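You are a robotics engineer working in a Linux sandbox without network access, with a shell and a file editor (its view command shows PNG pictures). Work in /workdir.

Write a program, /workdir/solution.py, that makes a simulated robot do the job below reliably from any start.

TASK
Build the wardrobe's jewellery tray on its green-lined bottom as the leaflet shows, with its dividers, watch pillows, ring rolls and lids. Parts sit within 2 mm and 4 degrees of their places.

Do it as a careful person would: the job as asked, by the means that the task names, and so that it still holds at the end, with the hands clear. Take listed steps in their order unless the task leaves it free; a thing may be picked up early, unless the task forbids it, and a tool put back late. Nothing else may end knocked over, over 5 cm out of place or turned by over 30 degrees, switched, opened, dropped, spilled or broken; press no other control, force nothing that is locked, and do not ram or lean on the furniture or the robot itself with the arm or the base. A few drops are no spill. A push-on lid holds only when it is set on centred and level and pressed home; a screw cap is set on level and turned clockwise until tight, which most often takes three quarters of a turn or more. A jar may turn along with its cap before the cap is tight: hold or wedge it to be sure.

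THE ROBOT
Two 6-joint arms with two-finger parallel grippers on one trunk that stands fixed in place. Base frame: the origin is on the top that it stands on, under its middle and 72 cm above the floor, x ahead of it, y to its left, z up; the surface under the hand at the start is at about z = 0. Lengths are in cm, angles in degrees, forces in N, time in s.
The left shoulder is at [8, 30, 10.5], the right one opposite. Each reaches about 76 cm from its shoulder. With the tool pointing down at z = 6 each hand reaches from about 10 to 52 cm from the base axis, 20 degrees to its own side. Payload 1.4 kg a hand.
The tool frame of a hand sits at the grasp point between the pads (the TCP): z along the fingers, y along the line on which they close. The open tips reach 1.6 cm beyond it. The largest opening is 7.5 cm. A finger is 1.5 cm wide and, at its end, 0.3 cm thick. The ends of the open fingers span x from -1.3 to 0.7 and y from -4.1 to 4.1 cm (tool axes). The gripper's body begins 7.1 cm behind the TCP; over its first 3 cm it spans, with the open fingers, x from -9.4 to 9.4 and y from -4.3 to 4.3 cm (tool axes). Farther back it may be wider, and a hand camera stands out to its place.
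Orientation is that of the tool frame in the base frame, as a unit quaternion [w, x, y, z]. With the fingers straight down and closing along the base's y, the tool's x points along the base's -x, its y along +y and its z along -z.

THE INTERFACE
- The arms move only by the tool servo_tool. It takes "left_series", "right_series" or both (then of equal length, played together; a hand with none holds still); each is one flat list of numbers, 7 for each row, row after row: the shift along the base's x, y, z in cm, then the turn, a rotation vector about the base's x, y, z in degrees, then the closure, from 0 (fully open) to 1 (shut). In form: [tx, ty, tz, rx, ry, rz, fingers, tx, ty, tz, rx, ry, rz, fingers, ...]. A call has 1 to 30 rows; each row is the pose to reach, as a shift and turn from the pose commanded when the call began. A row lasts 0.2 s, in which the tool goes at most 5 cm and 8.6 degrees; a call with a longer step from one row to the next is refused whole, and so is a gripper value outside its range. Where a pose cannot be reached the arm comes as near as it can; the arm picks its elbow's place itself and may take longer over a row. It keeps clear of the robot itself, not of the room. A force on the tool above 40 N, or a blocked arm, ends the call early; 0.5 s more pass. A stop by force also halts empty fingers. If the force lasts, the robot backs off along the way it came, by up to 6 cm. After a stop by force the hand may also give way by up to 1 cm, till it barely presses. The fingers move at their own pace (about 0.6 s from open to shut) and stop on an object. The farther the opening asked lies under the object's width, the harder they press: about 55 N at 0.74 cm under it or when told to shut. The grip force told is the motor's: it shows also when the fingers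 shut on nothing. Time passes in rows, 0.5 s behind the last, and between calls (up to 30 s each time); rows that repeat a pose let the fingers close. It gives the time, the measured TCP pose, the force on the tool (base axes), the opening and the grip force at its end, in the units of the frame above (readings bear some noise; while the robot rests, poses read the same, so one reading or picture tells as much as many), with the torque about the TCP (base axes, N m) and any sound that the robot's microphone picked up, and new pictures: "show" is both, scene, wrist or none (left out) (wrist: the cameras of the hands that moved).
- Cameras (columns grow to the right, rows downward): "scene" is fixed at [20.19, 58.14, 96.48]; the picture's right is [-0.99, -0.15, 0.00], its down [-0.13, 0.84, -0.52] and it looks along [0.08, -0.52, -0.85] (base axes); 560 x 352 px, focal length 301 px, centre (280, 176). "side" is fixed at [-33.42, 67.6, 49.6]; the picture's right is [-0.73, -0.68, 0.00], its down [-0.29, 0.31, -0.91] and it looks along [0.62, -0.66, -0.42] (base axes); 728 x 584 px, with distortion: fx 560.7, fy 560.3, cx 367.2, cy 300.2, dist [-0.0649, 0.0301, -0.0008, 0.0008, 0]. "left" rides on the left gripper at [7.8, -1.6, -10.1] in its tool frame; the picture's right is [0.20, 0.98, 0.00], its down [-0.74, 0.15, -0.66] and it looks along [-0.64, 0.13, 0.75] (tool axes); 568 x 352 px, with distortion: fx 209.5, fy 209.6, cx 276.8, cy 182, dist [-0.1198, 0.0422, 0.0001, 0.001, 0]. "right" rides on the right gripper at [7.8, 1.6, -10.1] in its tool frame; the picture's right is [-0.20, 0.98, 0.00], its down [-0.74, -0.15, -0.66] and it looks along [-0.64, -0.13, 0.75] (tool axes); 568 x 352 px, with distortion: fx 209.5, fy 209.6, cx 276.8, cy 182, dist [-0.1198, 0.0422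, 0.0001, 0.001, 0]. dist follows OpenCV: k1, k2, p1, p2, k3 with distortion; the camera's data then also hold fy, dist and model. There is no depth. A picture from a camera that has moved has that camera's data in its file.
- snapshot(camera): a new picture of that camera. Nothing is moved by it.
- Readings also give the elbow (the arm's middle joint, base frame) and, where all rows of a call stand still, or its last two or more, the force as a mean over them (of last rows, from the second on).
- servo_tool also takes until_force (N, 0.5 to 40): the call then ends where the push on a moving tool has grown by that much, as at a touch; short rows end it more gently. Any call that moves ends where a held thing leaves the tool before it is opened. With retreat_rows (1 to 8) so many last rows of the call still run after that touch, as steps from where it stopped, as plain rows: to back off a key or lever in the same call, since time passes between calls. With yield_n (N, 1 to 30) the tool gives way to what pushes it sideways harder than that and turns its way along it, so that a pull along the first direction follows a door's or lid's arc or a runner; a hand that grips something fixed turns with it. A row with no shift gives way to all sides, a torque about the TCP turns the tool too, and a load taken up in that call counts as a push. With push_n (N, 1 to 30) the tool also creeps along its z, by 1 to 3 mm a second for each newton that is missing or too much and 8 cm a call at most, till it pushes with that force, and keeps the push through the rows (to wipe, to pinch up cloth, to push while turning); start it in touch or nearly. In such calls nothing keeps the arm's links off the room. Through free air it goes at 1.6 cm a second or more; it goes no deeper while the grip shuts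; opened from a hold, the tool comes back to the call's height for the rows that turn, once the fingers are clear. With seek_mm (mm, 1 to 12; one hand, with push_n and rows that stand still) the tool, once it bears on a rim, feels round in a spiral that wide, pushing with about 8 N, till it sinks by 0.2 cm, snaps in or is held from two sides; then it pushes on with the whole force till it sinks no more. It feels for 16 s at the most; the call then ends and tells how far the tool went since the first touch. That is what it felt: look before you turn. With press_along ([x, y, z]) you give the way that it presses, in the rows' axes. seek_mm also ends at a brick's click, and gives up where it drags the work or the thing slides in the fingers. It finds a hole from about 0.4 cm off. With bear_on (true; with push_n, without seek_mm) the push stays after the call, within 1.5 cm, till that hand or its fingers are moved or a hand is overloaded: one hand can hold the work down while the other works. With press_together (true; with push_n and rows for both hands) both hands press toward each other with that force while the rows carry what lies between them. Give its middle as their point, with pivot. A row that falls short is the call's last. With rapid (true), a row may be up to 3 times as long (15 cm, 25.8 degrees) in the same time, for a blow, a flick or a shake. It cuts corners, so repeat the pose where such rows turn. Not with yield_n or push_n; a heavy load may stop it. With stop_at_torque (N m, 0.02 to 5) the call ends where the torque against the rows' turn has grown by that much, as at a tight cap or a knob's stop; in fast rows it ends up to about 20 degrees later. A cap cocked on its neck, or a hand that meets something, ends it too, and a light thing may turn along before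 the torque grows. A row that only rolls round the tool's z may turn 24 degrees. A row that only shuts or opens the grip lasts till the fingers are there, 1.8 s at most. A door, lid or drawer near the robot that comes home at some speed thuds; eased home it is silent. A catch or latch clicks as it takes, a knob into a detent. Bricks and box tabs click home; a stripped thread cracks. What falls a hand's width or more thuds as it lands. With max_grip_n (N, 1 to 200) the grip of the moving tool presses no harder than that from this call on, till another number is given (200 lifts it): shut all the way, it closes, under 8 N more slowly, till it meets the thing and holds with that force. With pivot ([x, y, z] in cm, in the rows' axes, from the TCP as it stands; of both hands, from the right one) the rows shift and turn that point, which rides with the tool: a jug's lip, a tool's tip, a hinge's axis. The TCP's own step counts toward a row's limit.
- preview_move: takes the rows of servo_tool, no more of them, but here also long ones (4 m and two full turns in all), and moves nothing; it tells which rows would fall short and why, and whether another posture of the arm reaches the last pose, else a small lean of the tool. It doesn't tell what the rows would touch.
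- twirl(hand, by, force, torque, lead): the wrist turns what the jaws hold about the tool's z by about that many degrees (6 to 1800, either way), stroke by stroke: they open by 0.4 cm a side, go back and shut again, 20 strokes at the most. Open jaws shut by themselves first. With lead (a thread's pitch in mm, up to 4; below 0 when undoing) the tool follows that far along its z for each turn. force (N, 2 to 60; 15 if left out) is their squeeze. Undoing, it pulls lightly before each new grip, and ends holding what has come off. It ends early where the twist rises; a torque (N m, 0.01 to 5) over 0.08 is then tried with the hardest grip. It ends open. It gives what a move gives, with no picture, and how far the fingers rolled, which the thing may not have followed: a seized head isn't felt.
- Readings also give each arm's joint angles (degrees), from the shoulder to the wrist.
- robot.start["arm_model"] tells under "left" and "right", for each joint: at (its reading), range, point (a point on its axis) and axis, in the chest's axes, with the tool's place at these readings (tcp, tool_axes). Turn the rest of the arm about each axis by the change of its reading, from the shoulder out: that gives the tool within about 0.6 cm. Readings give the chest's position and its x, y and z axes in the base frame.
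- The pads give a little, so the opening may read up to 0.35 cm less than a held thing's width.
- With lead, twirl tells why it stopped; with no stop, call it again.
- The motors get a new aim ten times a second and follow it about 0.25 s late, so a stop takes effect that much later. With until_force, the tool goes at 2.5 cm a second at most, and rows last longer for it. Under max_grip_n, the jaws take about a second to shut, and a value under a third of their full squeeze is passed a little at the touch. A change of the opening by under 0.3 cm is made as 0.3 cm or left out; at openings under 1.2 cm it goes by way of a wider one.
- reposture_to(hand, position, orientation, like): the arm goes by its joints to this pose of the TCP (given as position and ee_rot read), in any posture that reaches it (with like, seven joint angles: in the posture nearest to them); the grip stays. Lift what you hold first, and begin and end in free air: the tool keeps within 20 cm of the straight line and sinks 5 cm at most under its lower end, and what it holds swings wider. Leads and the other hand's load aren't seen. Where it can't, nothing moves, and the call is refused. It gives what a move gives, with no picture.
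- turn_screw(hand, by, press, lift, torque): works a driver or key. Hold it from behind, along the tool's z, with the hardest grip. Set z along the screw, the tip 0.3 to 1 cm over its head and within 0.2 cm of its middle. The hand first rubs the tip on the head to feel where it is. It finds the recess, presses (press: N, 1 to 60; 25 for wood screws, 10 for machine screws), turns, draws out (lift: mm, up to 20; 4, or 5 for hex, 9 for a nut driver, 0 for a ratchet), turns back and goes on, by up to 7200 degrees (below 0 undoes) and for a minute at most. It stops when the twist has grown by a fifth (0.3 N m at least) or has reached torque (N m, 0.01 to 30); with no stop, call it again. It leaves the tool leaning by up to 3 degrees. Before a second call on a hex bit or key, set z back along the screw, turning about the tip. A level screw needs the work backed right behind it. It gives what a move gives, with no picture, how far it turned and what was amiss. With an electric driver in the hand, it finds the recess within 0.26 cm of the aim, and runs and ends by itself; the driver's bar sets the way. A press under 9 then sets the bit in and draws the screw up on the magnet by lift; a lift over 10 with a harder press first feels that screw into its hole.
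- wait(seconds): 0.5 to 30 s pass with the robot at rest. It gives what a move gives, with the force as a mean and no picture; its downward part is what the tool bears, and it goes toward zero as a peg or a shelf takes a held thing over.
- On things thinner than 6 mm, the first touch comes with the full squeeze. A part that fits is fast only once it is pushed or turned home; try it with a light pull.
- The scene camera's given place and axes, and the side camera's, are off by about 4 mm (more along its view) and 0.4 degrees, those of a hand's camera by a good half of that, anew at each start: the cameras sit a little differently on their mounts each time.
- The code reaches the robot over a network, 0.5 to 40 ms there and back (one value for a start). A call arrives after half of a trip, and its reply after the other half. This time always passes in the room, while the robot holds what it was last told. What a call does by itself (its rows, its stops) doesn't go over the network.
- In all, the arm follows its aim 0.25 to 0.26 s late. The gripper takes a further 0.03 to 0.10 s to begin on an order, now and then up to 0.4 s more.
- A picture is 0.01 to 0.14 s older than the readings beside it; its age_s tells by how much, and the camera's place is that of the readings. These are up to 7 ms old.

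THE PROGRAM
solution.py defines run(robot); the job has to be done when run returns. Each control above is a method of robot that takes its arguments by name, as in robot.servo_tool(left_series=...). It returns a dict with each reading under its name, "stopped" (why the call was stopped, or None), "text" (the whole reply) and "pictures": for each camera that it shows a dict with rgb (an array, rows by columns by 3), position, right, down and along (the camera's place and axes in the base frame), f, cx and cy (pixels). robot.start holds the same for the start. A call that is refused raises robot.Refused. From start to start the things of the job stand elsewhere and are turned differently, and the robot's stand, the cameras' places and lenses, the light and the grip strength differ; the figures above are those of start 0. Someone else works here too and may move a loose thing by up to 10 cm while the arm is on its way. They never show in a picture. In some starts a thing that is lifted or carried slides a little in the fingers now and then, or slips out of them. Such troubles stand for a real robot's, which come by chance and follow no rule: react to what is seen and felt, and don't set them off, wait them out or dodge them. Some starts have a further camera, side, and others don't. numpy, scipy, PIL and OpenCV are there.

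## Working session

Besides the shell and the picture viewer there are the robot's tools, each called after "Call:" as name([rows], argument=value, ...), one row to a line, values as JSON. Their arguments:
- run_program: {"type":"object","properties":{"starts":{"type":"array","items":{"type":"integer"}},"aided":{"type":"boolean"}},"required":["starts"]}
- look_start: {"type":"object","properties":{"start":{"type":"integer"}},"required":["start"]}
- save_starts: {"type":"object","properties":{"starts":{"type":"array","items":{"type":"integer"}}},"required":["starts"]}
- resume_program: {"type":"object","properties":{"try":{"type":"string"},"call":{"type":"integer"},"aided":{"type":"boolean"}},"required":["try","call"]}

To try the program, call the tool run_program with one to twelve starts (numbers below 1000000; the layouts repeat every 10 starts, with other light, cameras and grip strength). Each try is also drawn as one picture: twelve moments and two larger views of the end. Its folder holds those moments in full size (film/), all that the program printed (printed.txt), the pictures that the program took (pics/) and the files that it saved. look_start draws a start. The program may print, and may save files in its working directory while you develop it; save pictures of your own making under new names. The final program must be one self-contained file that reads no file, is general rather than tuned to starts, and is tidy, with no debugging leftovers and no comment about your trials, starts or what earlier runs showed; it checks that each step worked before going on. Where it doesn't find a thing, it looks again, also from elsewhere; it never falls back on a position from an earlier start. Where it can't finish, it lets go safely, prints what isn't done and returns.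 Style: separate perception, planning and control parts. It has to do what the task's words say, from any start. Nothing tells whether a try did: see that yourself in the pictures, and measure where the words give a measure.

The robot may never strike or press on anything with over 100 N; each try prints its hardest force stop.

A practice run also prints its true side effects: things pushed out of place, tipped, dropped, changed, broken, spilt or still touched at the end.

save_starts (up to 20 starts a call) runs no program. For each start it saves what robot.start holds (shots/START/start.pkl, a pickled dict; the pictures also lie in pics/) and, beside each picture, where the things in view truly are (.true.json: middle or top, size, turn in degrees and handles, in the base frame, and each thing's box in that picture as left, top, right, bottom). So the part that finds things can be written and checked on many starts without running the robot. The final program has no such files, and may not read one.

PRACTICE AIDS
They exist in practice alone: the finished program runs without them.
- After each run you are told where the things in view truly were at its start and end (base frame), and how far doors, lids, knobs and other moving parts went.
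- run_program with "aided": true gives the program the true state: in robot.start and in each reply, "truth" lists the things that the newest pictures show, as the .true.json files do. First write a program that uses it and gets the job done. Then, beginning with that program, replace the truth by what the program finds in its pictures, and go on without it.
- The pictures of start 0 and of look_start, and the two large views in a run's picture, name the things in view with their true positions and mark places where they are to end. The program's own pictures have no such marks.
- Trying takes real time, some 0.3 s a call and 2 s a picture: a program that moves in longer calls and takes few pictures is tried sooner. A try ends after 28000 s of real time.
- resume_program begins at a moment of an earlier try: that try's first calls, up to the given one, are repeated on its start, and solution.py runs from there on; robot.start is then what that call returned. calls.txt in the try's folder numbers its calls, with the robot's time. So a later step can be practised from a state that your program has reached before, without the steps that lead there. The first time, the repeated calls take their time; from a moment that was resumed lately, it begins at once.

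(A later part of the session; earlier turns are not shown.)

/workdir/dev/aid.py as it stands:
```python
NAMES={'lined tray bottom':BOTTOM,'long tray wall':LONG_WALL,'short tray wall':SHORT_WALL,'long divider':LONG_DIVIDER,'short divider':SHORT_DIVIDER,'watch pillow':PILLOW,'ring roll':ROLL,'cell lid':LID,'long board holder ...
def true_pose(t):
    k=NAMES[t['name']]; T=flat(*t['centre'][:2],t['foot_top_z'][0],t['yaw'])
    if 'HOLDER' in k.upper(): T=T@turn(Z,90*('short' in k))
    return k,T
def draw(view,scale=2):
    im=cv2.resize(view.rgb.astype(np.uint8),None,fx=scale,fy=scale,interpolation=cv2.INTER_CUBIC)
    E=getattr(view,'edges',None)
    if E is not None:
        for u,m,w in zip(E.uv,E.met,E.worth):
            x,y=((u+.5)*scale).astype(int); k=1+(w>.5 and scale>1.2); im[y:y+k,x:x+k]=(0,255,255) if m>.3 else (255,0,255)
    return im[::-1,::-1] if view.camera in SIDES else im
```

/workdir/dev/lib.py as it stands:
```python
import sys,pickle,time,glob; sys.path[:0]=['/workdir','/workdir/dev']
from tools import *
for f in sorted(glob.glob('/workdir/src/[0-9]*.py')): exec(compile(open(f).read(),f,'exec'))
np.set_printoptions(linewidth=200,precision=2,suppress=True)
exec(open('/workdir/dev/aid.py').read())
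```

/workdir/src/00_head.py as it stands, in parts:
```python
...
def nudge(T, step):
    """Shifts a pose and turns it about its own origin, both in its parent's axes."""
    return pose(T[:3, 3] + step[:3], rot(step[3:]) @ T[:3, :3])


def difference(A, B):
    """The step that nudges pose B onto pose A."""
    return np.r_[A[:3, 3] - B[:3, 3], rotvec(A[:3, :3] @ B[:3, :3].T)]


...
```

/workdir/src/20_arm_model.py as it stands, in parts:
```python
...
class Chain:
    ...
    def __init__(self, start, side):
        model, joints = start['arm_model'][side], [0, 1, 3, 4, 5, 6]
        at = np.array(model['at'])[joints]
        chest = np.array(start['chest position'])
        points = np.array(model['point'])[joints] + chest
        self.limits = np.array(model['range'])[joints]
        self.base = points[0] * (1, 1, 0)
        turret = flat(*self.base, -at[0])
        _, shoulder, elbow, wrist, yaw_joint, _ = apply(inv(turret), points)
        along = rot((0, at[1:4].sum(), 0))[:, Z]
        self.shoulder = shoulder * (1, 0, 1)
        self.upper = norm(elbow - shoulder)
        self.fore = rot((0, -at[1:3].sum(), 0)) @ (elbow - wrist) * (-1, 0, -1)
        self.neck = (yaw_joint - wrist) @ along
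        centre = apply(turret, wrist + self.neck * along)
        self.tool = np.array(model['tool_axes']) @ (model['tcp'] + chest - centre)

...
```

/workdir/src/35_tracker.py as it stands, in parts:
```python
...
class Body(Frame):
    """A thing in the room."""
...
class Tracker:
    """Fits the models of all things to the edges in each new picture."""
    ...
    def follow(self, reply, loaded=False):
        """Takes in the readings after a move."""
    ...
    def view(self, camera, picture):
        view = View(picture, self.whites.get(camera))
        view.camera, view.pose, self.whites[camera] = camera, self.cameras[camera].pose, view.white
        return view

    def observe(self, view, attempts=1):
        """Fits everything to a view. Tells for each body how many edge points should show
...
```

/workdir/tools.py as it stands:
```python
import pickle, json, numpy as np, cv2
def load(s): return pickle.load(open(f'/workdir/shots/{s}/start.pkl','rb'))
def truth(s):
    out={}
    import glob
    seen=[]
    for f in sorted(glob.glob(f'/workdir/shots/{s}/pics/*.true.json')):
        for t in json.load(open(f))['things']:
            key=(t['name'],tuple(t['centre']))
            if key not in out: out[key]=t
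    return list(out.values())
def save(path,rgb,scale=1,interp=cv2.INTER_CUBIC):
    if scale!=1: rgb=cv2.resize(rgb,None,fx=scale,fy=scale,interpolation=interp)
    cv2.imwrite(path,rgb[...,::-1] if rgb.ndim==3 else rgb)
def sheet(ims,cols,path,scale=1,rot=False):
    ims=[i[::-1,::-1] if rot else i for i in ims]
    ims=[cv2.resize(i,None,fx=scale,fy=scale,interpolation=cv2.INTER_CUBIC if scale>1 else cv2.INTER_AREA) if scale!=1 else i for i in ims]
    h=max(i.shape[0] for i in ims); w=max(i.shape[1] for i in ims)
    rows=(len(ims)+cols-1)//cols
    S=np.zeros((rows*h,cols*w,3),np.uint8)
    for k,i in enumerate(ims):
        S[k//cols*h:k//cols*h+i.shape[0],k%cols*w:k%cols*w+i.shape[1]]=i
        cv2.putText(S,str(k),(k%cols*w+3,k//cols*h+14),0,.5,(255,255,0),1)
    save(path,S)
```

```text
[-0.45 25.6  73.29 82.02 90.35 -0.56] [0.5, 25.5, 0.0, 73.6, 81.8, 89.6, 0.6] [39.75, -29.57, 12.46] 38.421387683869746
[-0.45 25.6  73.29 82.02 90.35 -0.56] [0.5, 25.5, 0.0, 73.6, 81.8, 89.6, 0.6] [39.75, -29.57, 12.46] 38.421387683869746
[-0.45 25.6  73.29 82.02 90.35 -0.56] [0.5, 25.5, 0.0, 73.6, 81.8, 89.6, 0.6] [39.75, -29.57, 12.46] 38.421387683869746
[-0.45 25.6  73.29 82.02 90.35 -0.56] [0.5, 25.5, 0.0, 73.6, 81.8, 89.6, 0.6] [39.75, -29.57, 12.46] 38.421387683869746
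[-0.45 25.6  73.29 82.02 90.35 -0.56] [0.5, 25.5, 0.0, 73.6, 81.8, 89.6, 0.6] [39.75, -29.57, 12.46] 38.421387683869746
[-0.45 25.6  73.29 82.02 90.35 -0.56] [0.5, 25.5, 0.0, 73.6, 81.8, 89.6, 0.6] [39.75, -29.57, 12.46] 38.421387683869746
[-0.45 25.6  73.29 82.02 90.35 -0.56] [0.5, 25.5, 0.0, 73.6, 81.8, 89.6, 0.6] [39.75, -29.57, 12.46] 38.421387683869746
[-0.45 25.6  73.29 82.02 90.35 -0.56] [0.5, 25.5, 0.0, 73.6, 81.8, 89.6, 0.6] [39.75, -29.57, 12.46] 38.421387683869746
[-0.45 25.6  73.29 82.02 90.35 -0.56] [0.5, 25.5, 0.0, 73.6, 81.8, 89.6, 0.6] [39.75, -29.57, 12.46] 38.421387683869746
[-0.45 25.6  73.29 82.02 90.35 -0.56] [0.5, 25.5, 0.0, 73.6, 81.8, 89.6, 0.6] [39.75, -29.57, 12.46] 38.421387683869746
[-0.45 25.6  73.29 82.02 90.35 -0.56] [0.5, 25.5, 0.0, 73.6, 81.8, 89.6, 0.6] [39.75, -29.57, 12.46] 38.421387683869746
[-0.45 25.6  73.29 82.02 90.35 -0.56] [0.5, 25.5, 0.0, 73.6, 81.8, 89.6, 0.6] [39.75, -29.57, 12.46] 38.421387683869746
[-0.45 25.6  73.29 82.02 90.35 -0.56] [0.5, 25.5, 0.0, 73.6, 81.8, 89.6, 0.6] [39.75, -29.57, 12.46] 38.421387683869746
[-0.45 25.6  73.29 82.02 90.35 -0.56] [0.5, 25.5, 0.0, 73.6, 81.8, 89.6, 0.6] [39.75, -29.57, 12.46] 38.421387683869746
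[-0.45 25.6  73.29 82.02 90.35 -0.56] [0.5, 25.5, 0.0, 73.6, 81.8, 89.6, 0.6] [39.75, -29.57, 12.46] 38.421387683869746
[-0.45 25.6  73.29 82.02 90.35 -0.56] [0.5, 25.5, 0.0, 73.6, 81.8, 89.6, 0.6] [39.75, -29.57, 12.46] 38.421387683869746
[-0.45 25.6  73.29 82.02 90.35 -0.56] [0.5, 25.5, 0.0, 73.6, 81.8, 89.6, 0.6] [39.75, -29.57, 12.46] 38.421387683869746
[-0.45 25.6  73.29 82.02 90.35 -0.56] [0.5, 25.5, 0.0, 73.6, 81.8, 89.6, 0.6] [39.75, -29.57, 12.46] 38.421387683869746
[-0.45 25.6  73.29 82.02 90.35 -0.56] [0.5, 25.5, 0.0, 73.6, 81.8, 89.6, 0.6] [39.75, -29.57, 12.46] 38.421387683869746
[-0.45 25.6  73.29 82.02 90.35 -0.56] [0.5, 25.5, 0.0, 73.6, 81.8, 89.6, 0.6] [39.75, -29.57, 12.46] 38.421387683869746
[-0.45 25.6  73.29 82.02 90.35 -0.56] [0.5, 25.5, 0.0, 73.6, 81.8, 89.6, 0.6] [39.75, -29.57, 12.46] 38.421387683869746
[-0.45 25.6  73.29 82.02 90.35 -0.56] [0.5, 25.5, 0.0, 73.6, 81.8, 89.6, 0.6] [39.75, -29.57, 12.46] 38.421387683869746
[-0.45 25.6  73.29 82.02 90.35 -0.56] [0.5, 25.5, 0.0, 73.6, 81.8, 89.6, 0.6] [39.75, -29.57, 12.46] 38.421387683869746
[-0.45 25.6  73.29 82.02 90.35 -0.56] [0.5, 25.5, 0.0, 73.6, 81.8, 89.6, 0.6] [39.75, -29.57, 12.46] 38.421387683869746
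[-0.45 25.6  73.29 82.02 90.35 -0.56] [0.5, 25.5, 0.0, 73.6, 81.8, 89.6, 0.6] [39.75, -29.57, 12.46] 38.421387683869746
[-0.45 25.6  73.29 82.02 90.35 -0.56] [0.5, 25.5, 0.0, 73.6, 81.8, 89.6, 0.6] [39.75, -29.57, 12.46] 38.421387683869746
[-0.45 25.6  73.29 82.02 90.35 -0.56] [0.5, 25.5, 0.0, 73.6, 81.8, 89.6, 0.6] [39.75, -29.57, 12.46] 38.421387683869746
[-0.45 25.6  73.29 82.02 90.35 -0.56] [0.5, 25.5, 0.0, 73.6, 81.8, 89.6, 0.6] [39.75, -29.57, 12.46] 38.421387683869746
[-0.45 25.6  73.29 82.02 90.35 -0.56] [0.5, 25.5, 0.0, 73.6, 81.8, 89.6, 0.6] [39.75, -29.57, 12.46] 38.421387683869746
[-0.45 25.6  73.29 82.02 90.35 -0.56] [0.5, 25.5, 0.0, 73.6, 81.8, 89.6, 0.6] [39.75, -29.57, 12.46] 38.421387683869746
[-0.45 25.6  73.29 82.02 90.35 -0.56] [0.5, 25.5, 0.0, 73.6, 81.8, 89.6, 0.6] [39.75, -29.57, 12.46] 38.421387683869746
[-0.45 25.6  73.29 82.02 90.35 -0.56] [0.5, 25.5, 0.0, 73.6, 81.8, 89.6, 0.6] [39.75, -29.57, 12.46] 38.421387683869746
[-0.45 25.6  73.29 82.02 90.35 -0.56] [0.5, 25.5, 0.0, 73.6, 81.8, 89.6, 0.6] [39.75, -29.57, 12.46] 38.421387683869746
[-0.45 25.6  73.29 82.02 90.35 -0.56] [0.5, 25.5, 0.0, 73.6, 81.8, 89.6, 0.6] [39.75, -29.57, 12.46] 38.421387683869746
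[-0.45 25.6  73.29 82.02 90.35 -0.56] [0.5, 25.5, 0.0, 73.6, 81.8, 89.6, 0.6] [39.75, -29.57, 12.46] 38.421387683869746
[-0.45 25.6  73.29 82.02 90.35 -0.56] [0.5, 25.5, 0.0, 73.6, 81.8, 89.6, 0.6] [39.75, -29.57, 12.46] 38.421387683869746
[-0.45 25.6  73.29 82.02 90.35 -0.56] [0.5, 25.5, 0.0, 73.6, 81.8, 89.6, 0.6] [39.75, -29.57, 12.46] 38.421387683869746
[-0.45 25.6  73.29 82.02 90.35 -0.56] [0.5, 25.5, 0.0, 73.6, 81.8, 89.6, 0.6] [39.75, -29.57, 12.46] 38.421387683869746
[-0.45 25.6  73.29 82.02 90.35 -0.56] [0.5, 25.5, 0.0, 73.6, 81.8, 89.6, 0.6] [39.75, -29.57, 12.46] 38.421387683869746
[-0.45 25.6  73.29 82.02 90.35 -0.56] [0.5, 25.5, 0.0, 73.6, 81.8, 89.6, 0.6] [39.75, -29.57, 12.46] 38.421387683869746
[-0.45 25.6  73.29 82.02 90.35 -0.56] [0.5, 25.5, 0.0, 73.6, 81.8, 89.6, 0.6] [39.75, -29.57, 12.46] 38.421387683869746
[-0.45 25.6  73.29 82.02 90.35 -0.56] [0.5, 25.5, 0.0, 73.6, 81.8, 89.6, 0.6] [39.75, -29.57, 12.46] 38.421387683869746
[-0.43 25.6  73.32 81.99 90.35 -0.54] [0.5, 25.5, 0.0, 73.6, 81.8, 89.6, 0.6] [39.75, -29.58, 12.45] 38.421310974657
[-0.54 16.99 83.39 81.   90.36 -0.54] [0.5, 17.0, 0.0, 83.5, 81.0, 89.6, 0.6] [35.91, -29.55, 13.29] 34.714233870051395
[-0.53 16.86 83.72 80.91 90.24 -0.53] [0.5, 16.8, 0.0, 83.8, 80.8, 89.7, 0.5] [35.81, -29.59, 13.23] 34.64721174896061
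[-0.55 16.83 83.75 80.91 90.24 -0.55] [0.5, 16.8, 0.0, 83.8, 80.8, 89.7, 0.5] [35.8, -29.58, 13.23] 34.63730661612126
[-0.57 16.83 83.75 80.91 90.24 -0.56] [0.5, 16.8, 0.0, 83.9, 80.8, 89.7, 0.5] [35.8, -29.57, 13.23] 34.63740393782145
[-0.57 16.81 83.78 80.9  90.24 -0.56] [0.5, 16.8, 0.0, 83.9, 80.8, 89.7, 0.5] [35.79, -29.57, 13.23] 34.62740442570135
[-0.57 16.81 83.78 80.9  90.24 -0.56] [0.6, 16.8, 0.0, 83.9, 80.8, 89.7, 0.5] [35.79, -29.57, 13.23] 34.62740442570135
[-0.58 16.79 83.78 80.92 90.24 -0.58] [0.6, 16.8, 0.0, 83.9, 80.8, 89.7, 0.5] [35.78, -29.56, 13.24] 34.61750518022587
[-48.13  26.22  66.03  70.03  87.8  -43.37] [48.2, 26.3, 0.0, 66.0, 70.1, 92.2, 43.5] [32.71, 3.39, 15.22] 40.631986531895116
[-42.06  23.88  73.41  63.89  97.88 -83.03] [42.0, 23.9, 0.0, 73.5, 63.8, 82.1, 83.1] [34.8, 4.91, 15.25] 40.13785728152864
[-40.16 -15.75 110.87  72.11  95.84 -75.75] [40.2, -15.7, 0.0, 110.9, 72.1, 84.1, 75.7] [20.44, -10.02, 16.5] 21.403514797979486
[-55.75  22.12  81.78  74.85  88.69 -73.82] [55.8, 22.2, 0.0, 81.8, 74.8, 91.3, 73.9] [23.34, 2.33, 10.72] 37.326963904981284
[-52.13   1.01 102.79  71.46  96.99 -78.26] [52.1, 1.0, 0.0, 102.8, 71.4, 82.9, 78.2] [18.66, -3.43, 13.47] 28.30151656343348
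[-27.9    4.75 105.61  54.02  99.07 -24.39] [28.0, 4.8, 0.0, 105.6, 54.0, 80.9, 24.5] [31.96, -11.23, 10.13] 31.2364696485627
[-44.    24.97  78.62  65.55  84.77 -73.22] [44.0, 25.0, 0.0, 78.6, 65.5, 95.2, 73.1] [34.14, 0.92, 10.33] 39.760943957447964
[-59.49  10.74 101.57  50.33  93.15  73.18] [59.5, 10.9, 0.0, 101.5, 50.4, 86.9, -73.2] [28.07, 0.98, 9.14] 34.072978330292514
[-64.32  28.03  74.9   76.4   82.92  78.81] [64.4, 28.0, 0.0, 75.0, 76.2, 97.1, -78.8] [28.63, 2.46, 10.76] 39.71149702076817
[-66.4   13.85  83.98  73.66  89.29  12.66] [66.4, 13.9, 0.0, 84.0, 73.7, 90.7, -12.7] [20.17, -0.47, 14.32] 34.503710809246606
[-45.22   6.14  96.1   64.42  96.7   16.53] [45.3, 6.2, 0.0, 96.1, 64.4, 83.3, -16.5] [27.68, -7.14, 13.0] 31.74700958687766
[-44.71  -4.31 101.26  80.99  83.09 -74.44] [44.7, -4.3, 0.0, 101.4, 80.9, 96.9, 74.4] [22.04, -10.99, 15.34] 25.325585369273764
[-73.47  13.21  79.55  81.36  85.1   53.19] [73.4, 13.3, 0.0, 79.6, 81.3, 94.8, -53.2] [20.0, -0.14, 17.17] 33.5486457416076
[-62.99  -2.64 102.96  69.82  89.96   6.98] [63.0, -2.6, 0.0, 103.1, 69.7, 90.1, -7.0] [18.19, -7.27, 13.93] 27.22877875341951
[  0.65 -25.28 125.82  69.84  98.73 -22.03] [-0.6, -25.3, 0.0, 125.9, 69.8, 81.3, 22.0] [21.87, -26.0, 11.82] 17.144979997691934
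[ 31.12 -34.39 128.62  75.91  96.22 -65.53] [-31.2, -34.5, 0.0, 128.8, 75.8, 83.7, 65.5] [21.14, -32.36, 12.97] 13.229602109143476
[20.86 -0.76 94.8  65.99 94.05 28.65] [-20.9, -0.8, 0.0, 94.9, 65.9, 85.9, -28.6] [34.75, -41.93, 17.12] 29.035957368960315
[  6.9  -26.36 121.48  76.1   91.53  27.58] [-6.9, -26.4, 0.0, 121.5, 76.0, 88.4, -27.6] [20.73, -33.37, 13.52] 16.34526007804885
[  2.34 -24.4  119.76  82.54  88.56  71.75] [-2.3, -24.3, 0.0, 119.8, 82.5, 91.4, -71.7] [21.34, -35.21, 14.24] 16.318010896062358
[-17.34 -17.84 120.52  58.5   94.57  84.09] [17.4, -17.8, 0.0, 120.5, 58.5, 85.5, -84.0] [32.25, -24.97, 12.9] 21.51977323438375
[  9.41 -10.9  114.    69.49  98.81 -25.67] [-9.4, -10.9, 0.0, 114.1, 69.4, 81.1, 25.7] [27.77, -29.09, 12.83] 23.18304222315568
[ -7.48 -12.08 120.97  51.97  82.3   75.9 ] [7.4, -12.1, 0.0, 121.0, 52.0, 97.6, -76.0] [34.83, -32.71, 11.66] 24.02434917640314
[-11.    -3.56 108.71  67.25  88.23 -10.2 ] [11.1, -3.5, 0.0, 108.7, 67.2, 91.8, 10.3] [29.96, -25.05, 11.8] 26.55489391535065
[-10.98  -3.57 108.71  67.25  88.23 -10.18] [11.0, -3.5, 0.0, 108.7, 67.2, 91.8, 10.3] [29.96, -25.06, 11.8] 26.552986891791498
[-10.87  -3.5  108.61  67.29  88.24 -10.18] [11.0, -3.5, 0.0, 108.7, 67.2, 91.8, 10.2] [30.0, -25.1, 11.82] 26.58360906870809
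[-10.88  -3.58 108.68  67.19  88.21 -10.18] [11.0, -3.5, 0.0, 108.7, 67.2, 91.8, 10.2] [30.01, -25.1, 11.82] 26.55994023445207
[-10.89  -3.36 108.26  67.27  88.19 -10.2 ] [11.0, -3.4, 0.0, 108.4, 67.2, 91.8, 10.3] [30.16, -25.07, 11.91] 26.679415180912642
[-10.87  -3.14 108.1   67.21  88.19 -10.18] [10.9, -3.1, 0.0, 108.2, 67.2, 91.8, 10.3] [30.26, -25.06, 11.89] 26.779504550091918
[-10.82  -2.91 107.83  67.25  88.19 -10.23] [10.9, -2.9, 0.0, 107.9, 67.2, 91.8, 10.2] [30.37, -25.06, 11.91] 26.886476859453897
[-10.84  -2.91 107.81  67.27  88.19 -10.25] [10.9, -2.9, 0.0, 107.9, 67.2, 91.8, 10.2] [30.37, -25.05, 11.92] 26.888355285922657
[-10.77  -2.92 107.82  67.27  88.2  -10.19] [10.8, -2.9, 0.0, 107.9, 67.2, 91.8, 10.2] [30.37, -25.08, 11.92] 26.88273077233484
[-10.78  -2.94 107.8   67.32  88.2  -10.2 ] [10.8, -3.0, 0.0, 107.9, 67.2, 91.8, 10.2] [30.36, -25.08, 11.94] 26.872907134342668
[-10.87  -2.94 107.8   67.32  88.19 -10.28] [10.9, -3.0, 0.0, 107.9, 67.2, 91.8, 10.3] [30.35, -25.04, 11.94] 26.870595642754072
[-10.87  -2.94 107.8   67.32  88.19 -10.28] [10.9, -3.0, 0.0, 107.9, 67.2, 91.8, 10.3] [30.35, -25.04, 11.94] 26.870595642754072
[-10.87  -3.32 108.2   67.3   88.19 -10.29] [10.9, -3.3, 0.0, 108.2, 67.2, 91.8, 10.3] [30.18, -25.07, 11.92] 26.697988374333743
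[-10.86  -3.43 108.33  67.28  88.18 -10.39] [10.9, -3.4, 0.0, 108.4, 67.2, 91.8, 10.4] [30.13, -25.08, 11.91] 26.645921911362514
[-10.92  -3.44 108.31  67.31  88.17 -10.46] [11.0, -3.5, 0.0, 108.4, 67.2, 91.8, 10.4] [30.12, -25.05, 11.92] 26.641770297713077
[-10.85  -3.93 108.7   67.27  88.27 -10.38] [10.9, -3.9, 0.0, 108.7, 67.2, 91.8, 10.4] [29.96, -25.09, 11.95] 26.434947781681654
[-10.86  -4.15 108.78  67.29  88.25 -10.39] [11.0, -4.1, 0.0, 108.8, 67.3, 91.8, 10.5] [29.91, -25.1, 12.0] 26.350435461041247
[-10.95  -4.15 108.81  67.27  88.24 -10.48] [11.1, -4.1, 0.0, 108.8, 67.3, 91.8, 10.6] [29.9, -25.06, 11.99] 26.348184011659264
[-11.06  -4.2  108.83  67.3   88.21 -10.7 ] [11.1, -4.1, 0.0, 108.8, 67.3, 91.8, 10.7] [29.87, -25.01, 12.0] 26.32715252046354
[-11.36  -4.18 108.76  67.36  88.17 -11.  ] [11.4, -4.1, 0.0, 108.8, 67.3, 91.8, 11.0] [29.85, -24.87, 12.02] 26.334750794067524
[-11.58  -4.16 108.76  67.34  88.14 -11.22] [11.6, -4.1, 0.0, 108.8, 67.3, 91.8, 11.2] [29.84, -24.77, 12.01] 26.344840111154138
[-11.8   -4.11 108.73  67.45  88.13 -11.44] [11.8, -4.1, 0.0, 108.9, 67.3, 91.8, 11.4] [29.79, -24.67, 12.01] 26.349562000461763
[-11.91  -4.11 108.7   67.48  88.12 -11.55] [11.9, -4.2, 0.0, 108.9, 67.3, 91.8, 11.6] [29.78, -24.62, 12.02] 26.350048517893722
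[-11.89  -4.11 108.71  67.48  88.12 -11.53] [11.9, -4.1, 0.0, 108.9, 67.3, 91.8, 11.6] [29.78, -24.63, 12.02] 26.347986233834874
[-11.78  -4.09 108.73  67.43  88.13 -11.54] [11.8, -4.2, 0.0, 108.9, 67.3, 91.8, 11.6] [29.8, -24.67, 12.0] 26.358118541641055
[-11.65  -4.07 108.74  67.4   88.14 -11.52] [11.7, -4.2, 0.0, 108.9, 67.3, 91.8, 11.5] [29.82, -24.72, 11.99] 26.366309554368637
[-11.43  -4.08 108.7   67.44  88.17 -11.31] [11.5, -4.2, 0.0, 108.9, 67.3, 91.8, 11.3] [29.84, -24.82, 12.01] 26.365894213813846
[-11.44  -4.1  108.72  67.44  88.17 -11.31] [11.5, -4.2, 0.0, 108.9, 67.3, 91.8, 11.3] [29.83, -24.82, 12.01] 26.35609269862233
[-11.27  -4.13 108.82  67.37  88.19 -11.14] [11.3, -4.2, 0.0, 108.9, 67.3, 91.8, 11.1] [29.83, -24.9, 11.98] 26.340346472875396
[-11.11  -4.12 108.8   67.38  88.11 -10.86] [11.1, -4.2, 0.0, 108.9, 67.3, 91.8, 10.9] [29.85, -25.01, 11.98] 26.346345027427557
[-10.86  -4.18 108.84  67.41  88.14 -10.61] [10.9, -4.2, 0.0, 108.9, 67.3, 91.8, 10.7] [29.84, -25.13, 11.99] 26.316029812489727
[-10.64  -4.23 108.9   67.38  88.17 -10.4 ] [10.6, -4.2, 0.0, 109.0, 67.3, 91.8, 10.5] [29.84, -25.23, 11.98] 26.297379765903248
[-10.59  -4.3  109.02  67.34  88.18 -10.35] [10.6, -4.2, 0.0, 109.0, 67.3, 91.8, 10.4] [29.81, -25.26, 11.96] 26.262366678832095
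[-10.31  -4.33 109.    67.38  88.21 -10.19] [10.3, -4.3, 0.0, 109.0, 67.3, 91.8, 10.2] [29.82, -25.38, 11.98] 26.249367991394433
[-10.21  -4.36 109.03  67.49  88.24 -10.09] [10.3, -4.3, 0.0, 109.0, 67.5, 91.8, 10.2] [29.77, -25.43, 11.98] 26.224790818786772
[-10.17  -4.29 108.93  67.85  88.31 -10.06] [10.3, -4.3, 0.0, 109.0, 67.8, 91.8, 10.2] [29.66, -25.45, 12.0] 26.213583806048412
[-10.24  -4.43 108.96  68.08  88.33 -10.02] [10.3, -4.3, 0.0, 109.0, 68.1, 91.8, 10.2] [29.54, -25.44, 12.05] 26.131844896823786
[-10.22  -4.42 108.92  68.11  88.33  -9.99] [10.3, -4.3, 0.0, 109.0, 68.1, 91.8, 10.1] [29.55, -25.45, 12.06] 26.13991010984614
[-10.32  -4.44 108.61  68.58  88.23 -10.1 ] [10.3, -4.3, 0.0, 108.6, 68.6, 91.8, 10.1] [29.48, -25.44, 12.21] 26.112336105136226
[-10.3   -4.43 108.59  68.58  88.23 -10.07] [10.3, -4.3, 0.0, 108.6, 68.6, 91.8, 10.1] [29.49, -25.45, 12.21] 26.120384467519905
[-10.3   -4.43 108.59  68.58  88.23 -10.07] [10.3, -4.3, 0.0, 108.6, 68.6, 91.8, 10.1] [29.49, -25.45, 12.21] 26.120384467519905
[-10.24  -4.42 108.59  68.55  88.35 -10.02] [10.3, -4.4, 0.0, 108.6, 68.5, 91.8, 10.1] [29.5, -25.44, 12.21] 26.126003433526925
[-10.2   -4.31 108.51  68.41  88.33  -9.97] [10.3, -4.4, 0.0, 108.6, 68.3, 91.7, 10.1] [29.6, -25.45, 12.2] 26.18911886299085
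[-10.13  -4.3  108.68  68.23  88.34  -9.91] [10.3, -4.4, 0.0, 108.8, 68.1, 91.7, 10.1] [29.61, -25.48, 12.12] 26.19366864014653
[-10.25  -4.37 108.9   68.08  88.33 -10.03] [10.3, -4.4, 0.0, 109.0, 68.0, 91.7, 10.1] [29.57, -25.43, 12.05] 26.16314529806567
[-10.2   -4.35 109.09  67.87  88.33  -9.98] [10.3, -4.4, 0.0, 109.2, 67.8, 91.7, 10.1] [29.58, -25.45, 11.96] 26.16943500177742
[-10.13  -4.36 109.27  67.58  88.32  -9.91] [10.2, -4.4, 0.0, 109.4, 67.5, 91.7, 10.1] [29.63, -25.48, 11.88] 26.17981990329481
[-10.16  -4.37 109.66  67.2   88.32  -9.93] [10.2, -4.4, 0.0, 109.8, 67.1, 91.7, 10.1] [29.62, -25.47, 11.71] 26.17173796659578
[-10.24  -4.41 109.91  67.    88.31 -10.01] [10.3, -4.4, 0.0, 109.9, 67.0, 91.7, 10.1] [29.59, -25.44, 11.62] 26.1475230616927
[-0.69 24.57 74.41 81.37 90.   -0.81] [0.7, 24.5, 0.0, 74.6, 81.2, 89.9, 0.8] [39.56, -29.51, 12.58] 38.06723084983043
[('long board holder', [20.0, 17.5, 2.1], -83.0), ('short board holder', [17.5, 14.0, 2.1], -81.0)]
```

```bash
cd /workdir; python - <<'E'
p='/workdir/src/20_arm_model.py'; s=open(p).read()
s=s.replace("""        at = np.array(model['at'])[joints]
""","""        mirror = -np.sign(model['axis'][0][Z])
        sense, zero = np.array([mirror, 1, 1, 1, mirror, mirror]), np.array([0, 0, 0, 0, 90, 0])
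        at = zero + sense * (np.array(model['at'])[joints] - zero)
        self.limits = np.sort(zero + sense * (np.array(model['range'])[joints].T - zero), 0).T
""").replace("""        self.limits = np.array(model['range'])[joints]
""","")
open(p,'w').write(s)
E
cat > dev/t7.py <<'E'
exec(open('/workdir/dev/lib.py').read())
s=int(sys.argv[1])
st,L=pickle.load(open(f'runs/006_start{s}/log.pkl','rb'))
tr=Tracker(st); rng=np.random.default_rng(0); T0=[]
things={(t['name'],round(t['centre'][0]),round(t['centre'][1])):t for t in st['truth']+truth(0)+[dict(name='short board holder',centre=[27.7,-31,1.1],yaw=-89,foot_top_z=[0,2])]}
for t in things.values():
    k,T=true_pose(t); T0.append(T)
    sp=np.array([.4,.4,.03,.3,.3,2]); 
    if k==BOTTOM: sp[2:5]=.2,.7,.7
    Body(tr,k,nudge(T,rng.normal(size=6)*sp*[1,1,0,0,0,1]),sp)
ims=[]; k=0
for c in ('scene','side'):
    v=tr.view(c,st['pictures'][c]); t=time.time(); sup=tr.observe(v); print(c,round(time.time()-t,2),' '.join('%d/%.1f'%x for x in sup.values()))
    if c=='side': ims.append(draw(v,1.2))
for l in L:
    r=l['rep']; tr.follow(r)
    if not r['pictures']: continue
    k+=1
    if k%28 in (1,2,3,4,5): continue
    side=l['side']; t=time.time(); v=tr.view(side,r['pictures'][side]); before=tr.hands[side].pose; t1=time.time(); sup=tr.observe(v,6 if k%28==6 else 1)
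    print(side[0],'%.2f %.2f'%(t1-t,time.time()-t1),difference(tr.hands[side].pose,before),' '.join('%.1f'%x[1] if x[0]>10 else '-' for x in sup.values()),v.white)
    if k in (6,10,22,34,52): ims.append(draw(v,1.5))
for b,T in zip(tr.bodies,T0): print(b.kind,difference(b.pose,T))
for h in tr.hands.values(): print(h.value[:15])
sheet(ims,2,'tmp/a.png')
E
python dev/t7.py 10 2>&1 | awk 'NR<12||NR%3==0||NR>46' | cut -c1-170
```

```text
scene 0.23 67/0.7 75/0.5 17/0.3 27/0.7 6/0.8 15/0.7 3/0.5 11/0.6 65/0.2 11/0.5 35/0.6 8/0.6 2/0.8 10/0.9 13/0.2 35/0.3 8/0.4
side 0.39 257/0.3 159/0.3 47/0.3 105/0.5 8/0.7 31/0.7 6/0.8 34/0.7 148/0.4 18/0.4 95/0.3 8/0.5 23/0.9 14/0.8 17/0.3 72/0.6 26/0.4
l 0.07 2.00 [-0.13  0.12  0.05 -0.94  3.01 -1.23] 0.8 - - 0.5 - 0.8 - - 0.7 - 0.7 - 0.9 - - 0.6 - [-0.03 -0.    5.1 ]
l 0.07 0.43 [ 0.32  0.63 -0.16  0.63 -0.44  0.17] 0.8 - - 0.4 - 0.7 - 0.6 0.9 - 0.5 - 0.9 - - 0.4 - [-0.03 -0.01  5.13]
l 0.07 0.23 [-0.07  0.07 -0.16  0.28 -0.09 -0.31] 0.9 - 0.4 - 0.8 - 0.7 0.7 - 0.3 - 0.5 0.9 - - - 0.6 [-0.03 -0.01  5.09]
l 0.07 0.14 [ 0.08 -0.01 -0.05 -0.15  0.22  0.3 ] 0.9 - 0.3 - - - - - - - - - 0.9 - - - 0.6 [-0.03 -0.01  5.08]
l 0.06 0.45 [ 0.14  0.02 -0.14  0.47 -0.09  0.01] 0.9 0.9 0.5 - 0.1 - - 0.6 0.7 0.2 - - 0.9 - - 0.4 0.5 [-0.03 -0.01  5.15]
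l 0.07 0.20 [-0.01 -0.17 -0.02 -0.04 -0.12 -0.1 ] 1.0 0.8 - - - - - - 0.7 - - - - - - 0.4 - [-0.03 -0.01  5.12]
l 0.07 0.32 [ 0.01  0.09 -0.    0.13  0.12  0.09] 0.9 0.7 0.5 0.4 0.1 - - 0.6 0.4 0.2 0.6 0.1 0.9 - 0.2 0.5 0.5 [-0.03 -0.01  5.09]
l 0.07 0.21 [ 0.05  0.07 -0.07  0.17  0.07  0.1 ] 0.8 - 0.2 - 0.5 - 0.8 0.7 - 0.3 - 0.4 - 0.9 0.2 - 0.4 [-0.02 -0.01  5.03]
l 0.07 0.13 [ 0.07  0.02  0.06 -0.1  -0.07  0.07] 0.9 - 0.4 - 0.4 - - 0.7 - 0.4 - 0.4 - - 0.2 - 0.5 [-0.03 -0.01  5.09]
l 0.06 0.25 [-0.1  -0.09 -0.03  0.11 -0.14 -0.35] 0.9 0.8 - 0.4 - - - 0.7 0.7 - 0.5 - 0.9 - - 0.5 - [-0.03 -0.01  5.15]
l 0.07 0.22 [ 0.03  0.06 -0.    0.07  0.01 -0.01] 0.9 - 0.5 - - - - 0.7 - 0.5 - - 0.8 - 0.3 - 0.6 [-0.03 -0.01  5.19]
l 0.07 0.31 [ 0.01 -0.08 -0.03 -0.17 -0.11  0.1 ] 0.7 0.7 0.8 0.5 - 0.8 - - 0.6 - 0.6 - - - - 0.4 - [-0.03 -0.    5.09]
l 0.06 0.13 [-0.01  0.   -0.06  0.1   0.11 -0.15] - 0.7 - 0.5 - 0.8 - - 0.9 - 0.6 - - - - 0.6 - [-0.03 -0.    5.17]
l 0.07 0.25 [ 0.08  0.04 -0.02 -0.12 -0.2   0.11] 0.7 0.7 - 0.5 - 0.9 - 0.5 0.7 - 0.7 - - - - 0.4 - [-0.03 -0.01  5.3 ]
r 0.07 0.33 [ 0.38 -0.31 -0.31 -1.4  -0.31 -0.12] 0.9 - 1.0 0.5 - 0.8 - 0.6 - - 0.6 - 0.9 - - 0.5 0.7 [-0.03 -0.    5.23]
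r 0.06 0.27 [ 0.16 -0.01 -0.02  0.15  0.02 -0.4 ] 0.9 - 0.3 0.6 0.6 0.7 0.8 - 0.9 0.3 0.7 0.3 - 0.9 - - 0.7 [-0.02 -0.    5.22]
r 0.07 0.22 [ 0.07 -0.08  0.02  0.1   0.05 -0.1 ] 0.8 - 0.2 - - - 0.7 - - 0.2 - - 0.8 0.9 - - 0.6 [ 0.   -0.01  5.18]
r 0.07 0.21 [-0.01 -0.05 -0.03 -0.13  0.05  0.08] 0.9 0.9 - 0.7 - - - - 0.6 - 0.5 - 0.9 - - 0.6 - [-0.03 -0.    5.22]
r 0.06 0.20 [ 0.09 -0.09 -0.03 -0.09  0.04 -0.28] 1.0 - - 0.4 - 0.9 - - - - 0.6 - 0.7 - - 0.7 - [-0.03  0.    5.15]
r 0.07 0.21 [0.   0.05 0.02 0.12 0.01 0.02] - - 0.8 - 0.4 - - 0.8 - 0.6 - 0.3 - - 0.5 - 0.2 [-0.03  0.01  5.28]
r 0.07 0.22 [-0.02  0.02  0.    0.05  0.01 -0.15] 0.9 - 0.8 - 0.5 - - - - 0.6 - 0.1 - 0.9 0.5 - 0.2 [-0.02 -0.    5.19]
r 0.06 0.23 [ 0.01  0.06 -0.08 -0.01  0.1   0.32] 1.0 - 0.6 - 0.4 - - 0.6 - 0.6 - 0.2 - - 0.5 - 0.2 [-0.03  0.    5.22]
r 0.07 0.33 [-0.03  0.08  0.04  0.15 -0.04  0.11] 0.9 - 0.7 - 0.6 - - 0.8 - 0.7 - 0.0 - - 0.6 - 0.3 [-0.02 -0.    5.25]
bottom [-0.1   0.19  0.09  0.04  0.08  0.38]
long wall [-0.05  0.15  0.01  0.02  0.1  -0.07]
short wall [-0.13  0.14 -0.02  0.14  0.14 -0.54]
long divider [ 0.02  0.16 -0.01  0.03 -0.06 -0.1 ]
short divider [ 0.18  0.13 -0.03  0.2   0.15 -0.51]
watch pillow [ 0.05  0.07  0.02  0.02 -0.02  0.99]
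ring roll [-0.15  0.08  0.04 -0.05  0.08  0.37]
lid [-0.1   0.11  0.    0.34  0.42  0.69]
long wall [ 0.02  0.1   0.    0.02  0.15 -0.08]
short wall [-0.1   0.13 -0.02  0.12  0.14 -0.54]
long divider [-0.02  0.09 -0.01  0.01 -0.14 -0.1 ]
short divider [ 0.56  0.59 -0.03 -0.06 -0.04  1.45]
watch pillow [-0.05  0.13  0.01 -0.   -0.08  0.36]
ring roll [-0.15  0.19  0.04 -0.11  0.04 -1.14]
lid [-0.19  0.17  0.    0.11  0.14  1.16]
long holder [-0.03  0.19 -0.01 -0.2   0.21 -0.18]
short holder [ 0.12 -0.02  0.01 -0.    0.07  1.61]
[ 1.57  0.23 -0.4  -0.28 -0.39  0.04  0.24 -0.34  0.39  3.23 -0.37 -1.02  0.27  0.21  0.84]
[ 0.88  0.41 -0.25  0.03 -1.33 -0.25  0.24  0.65  0.17  1.79  0.59  1.16  0.22  0.1   1.4 ]
```

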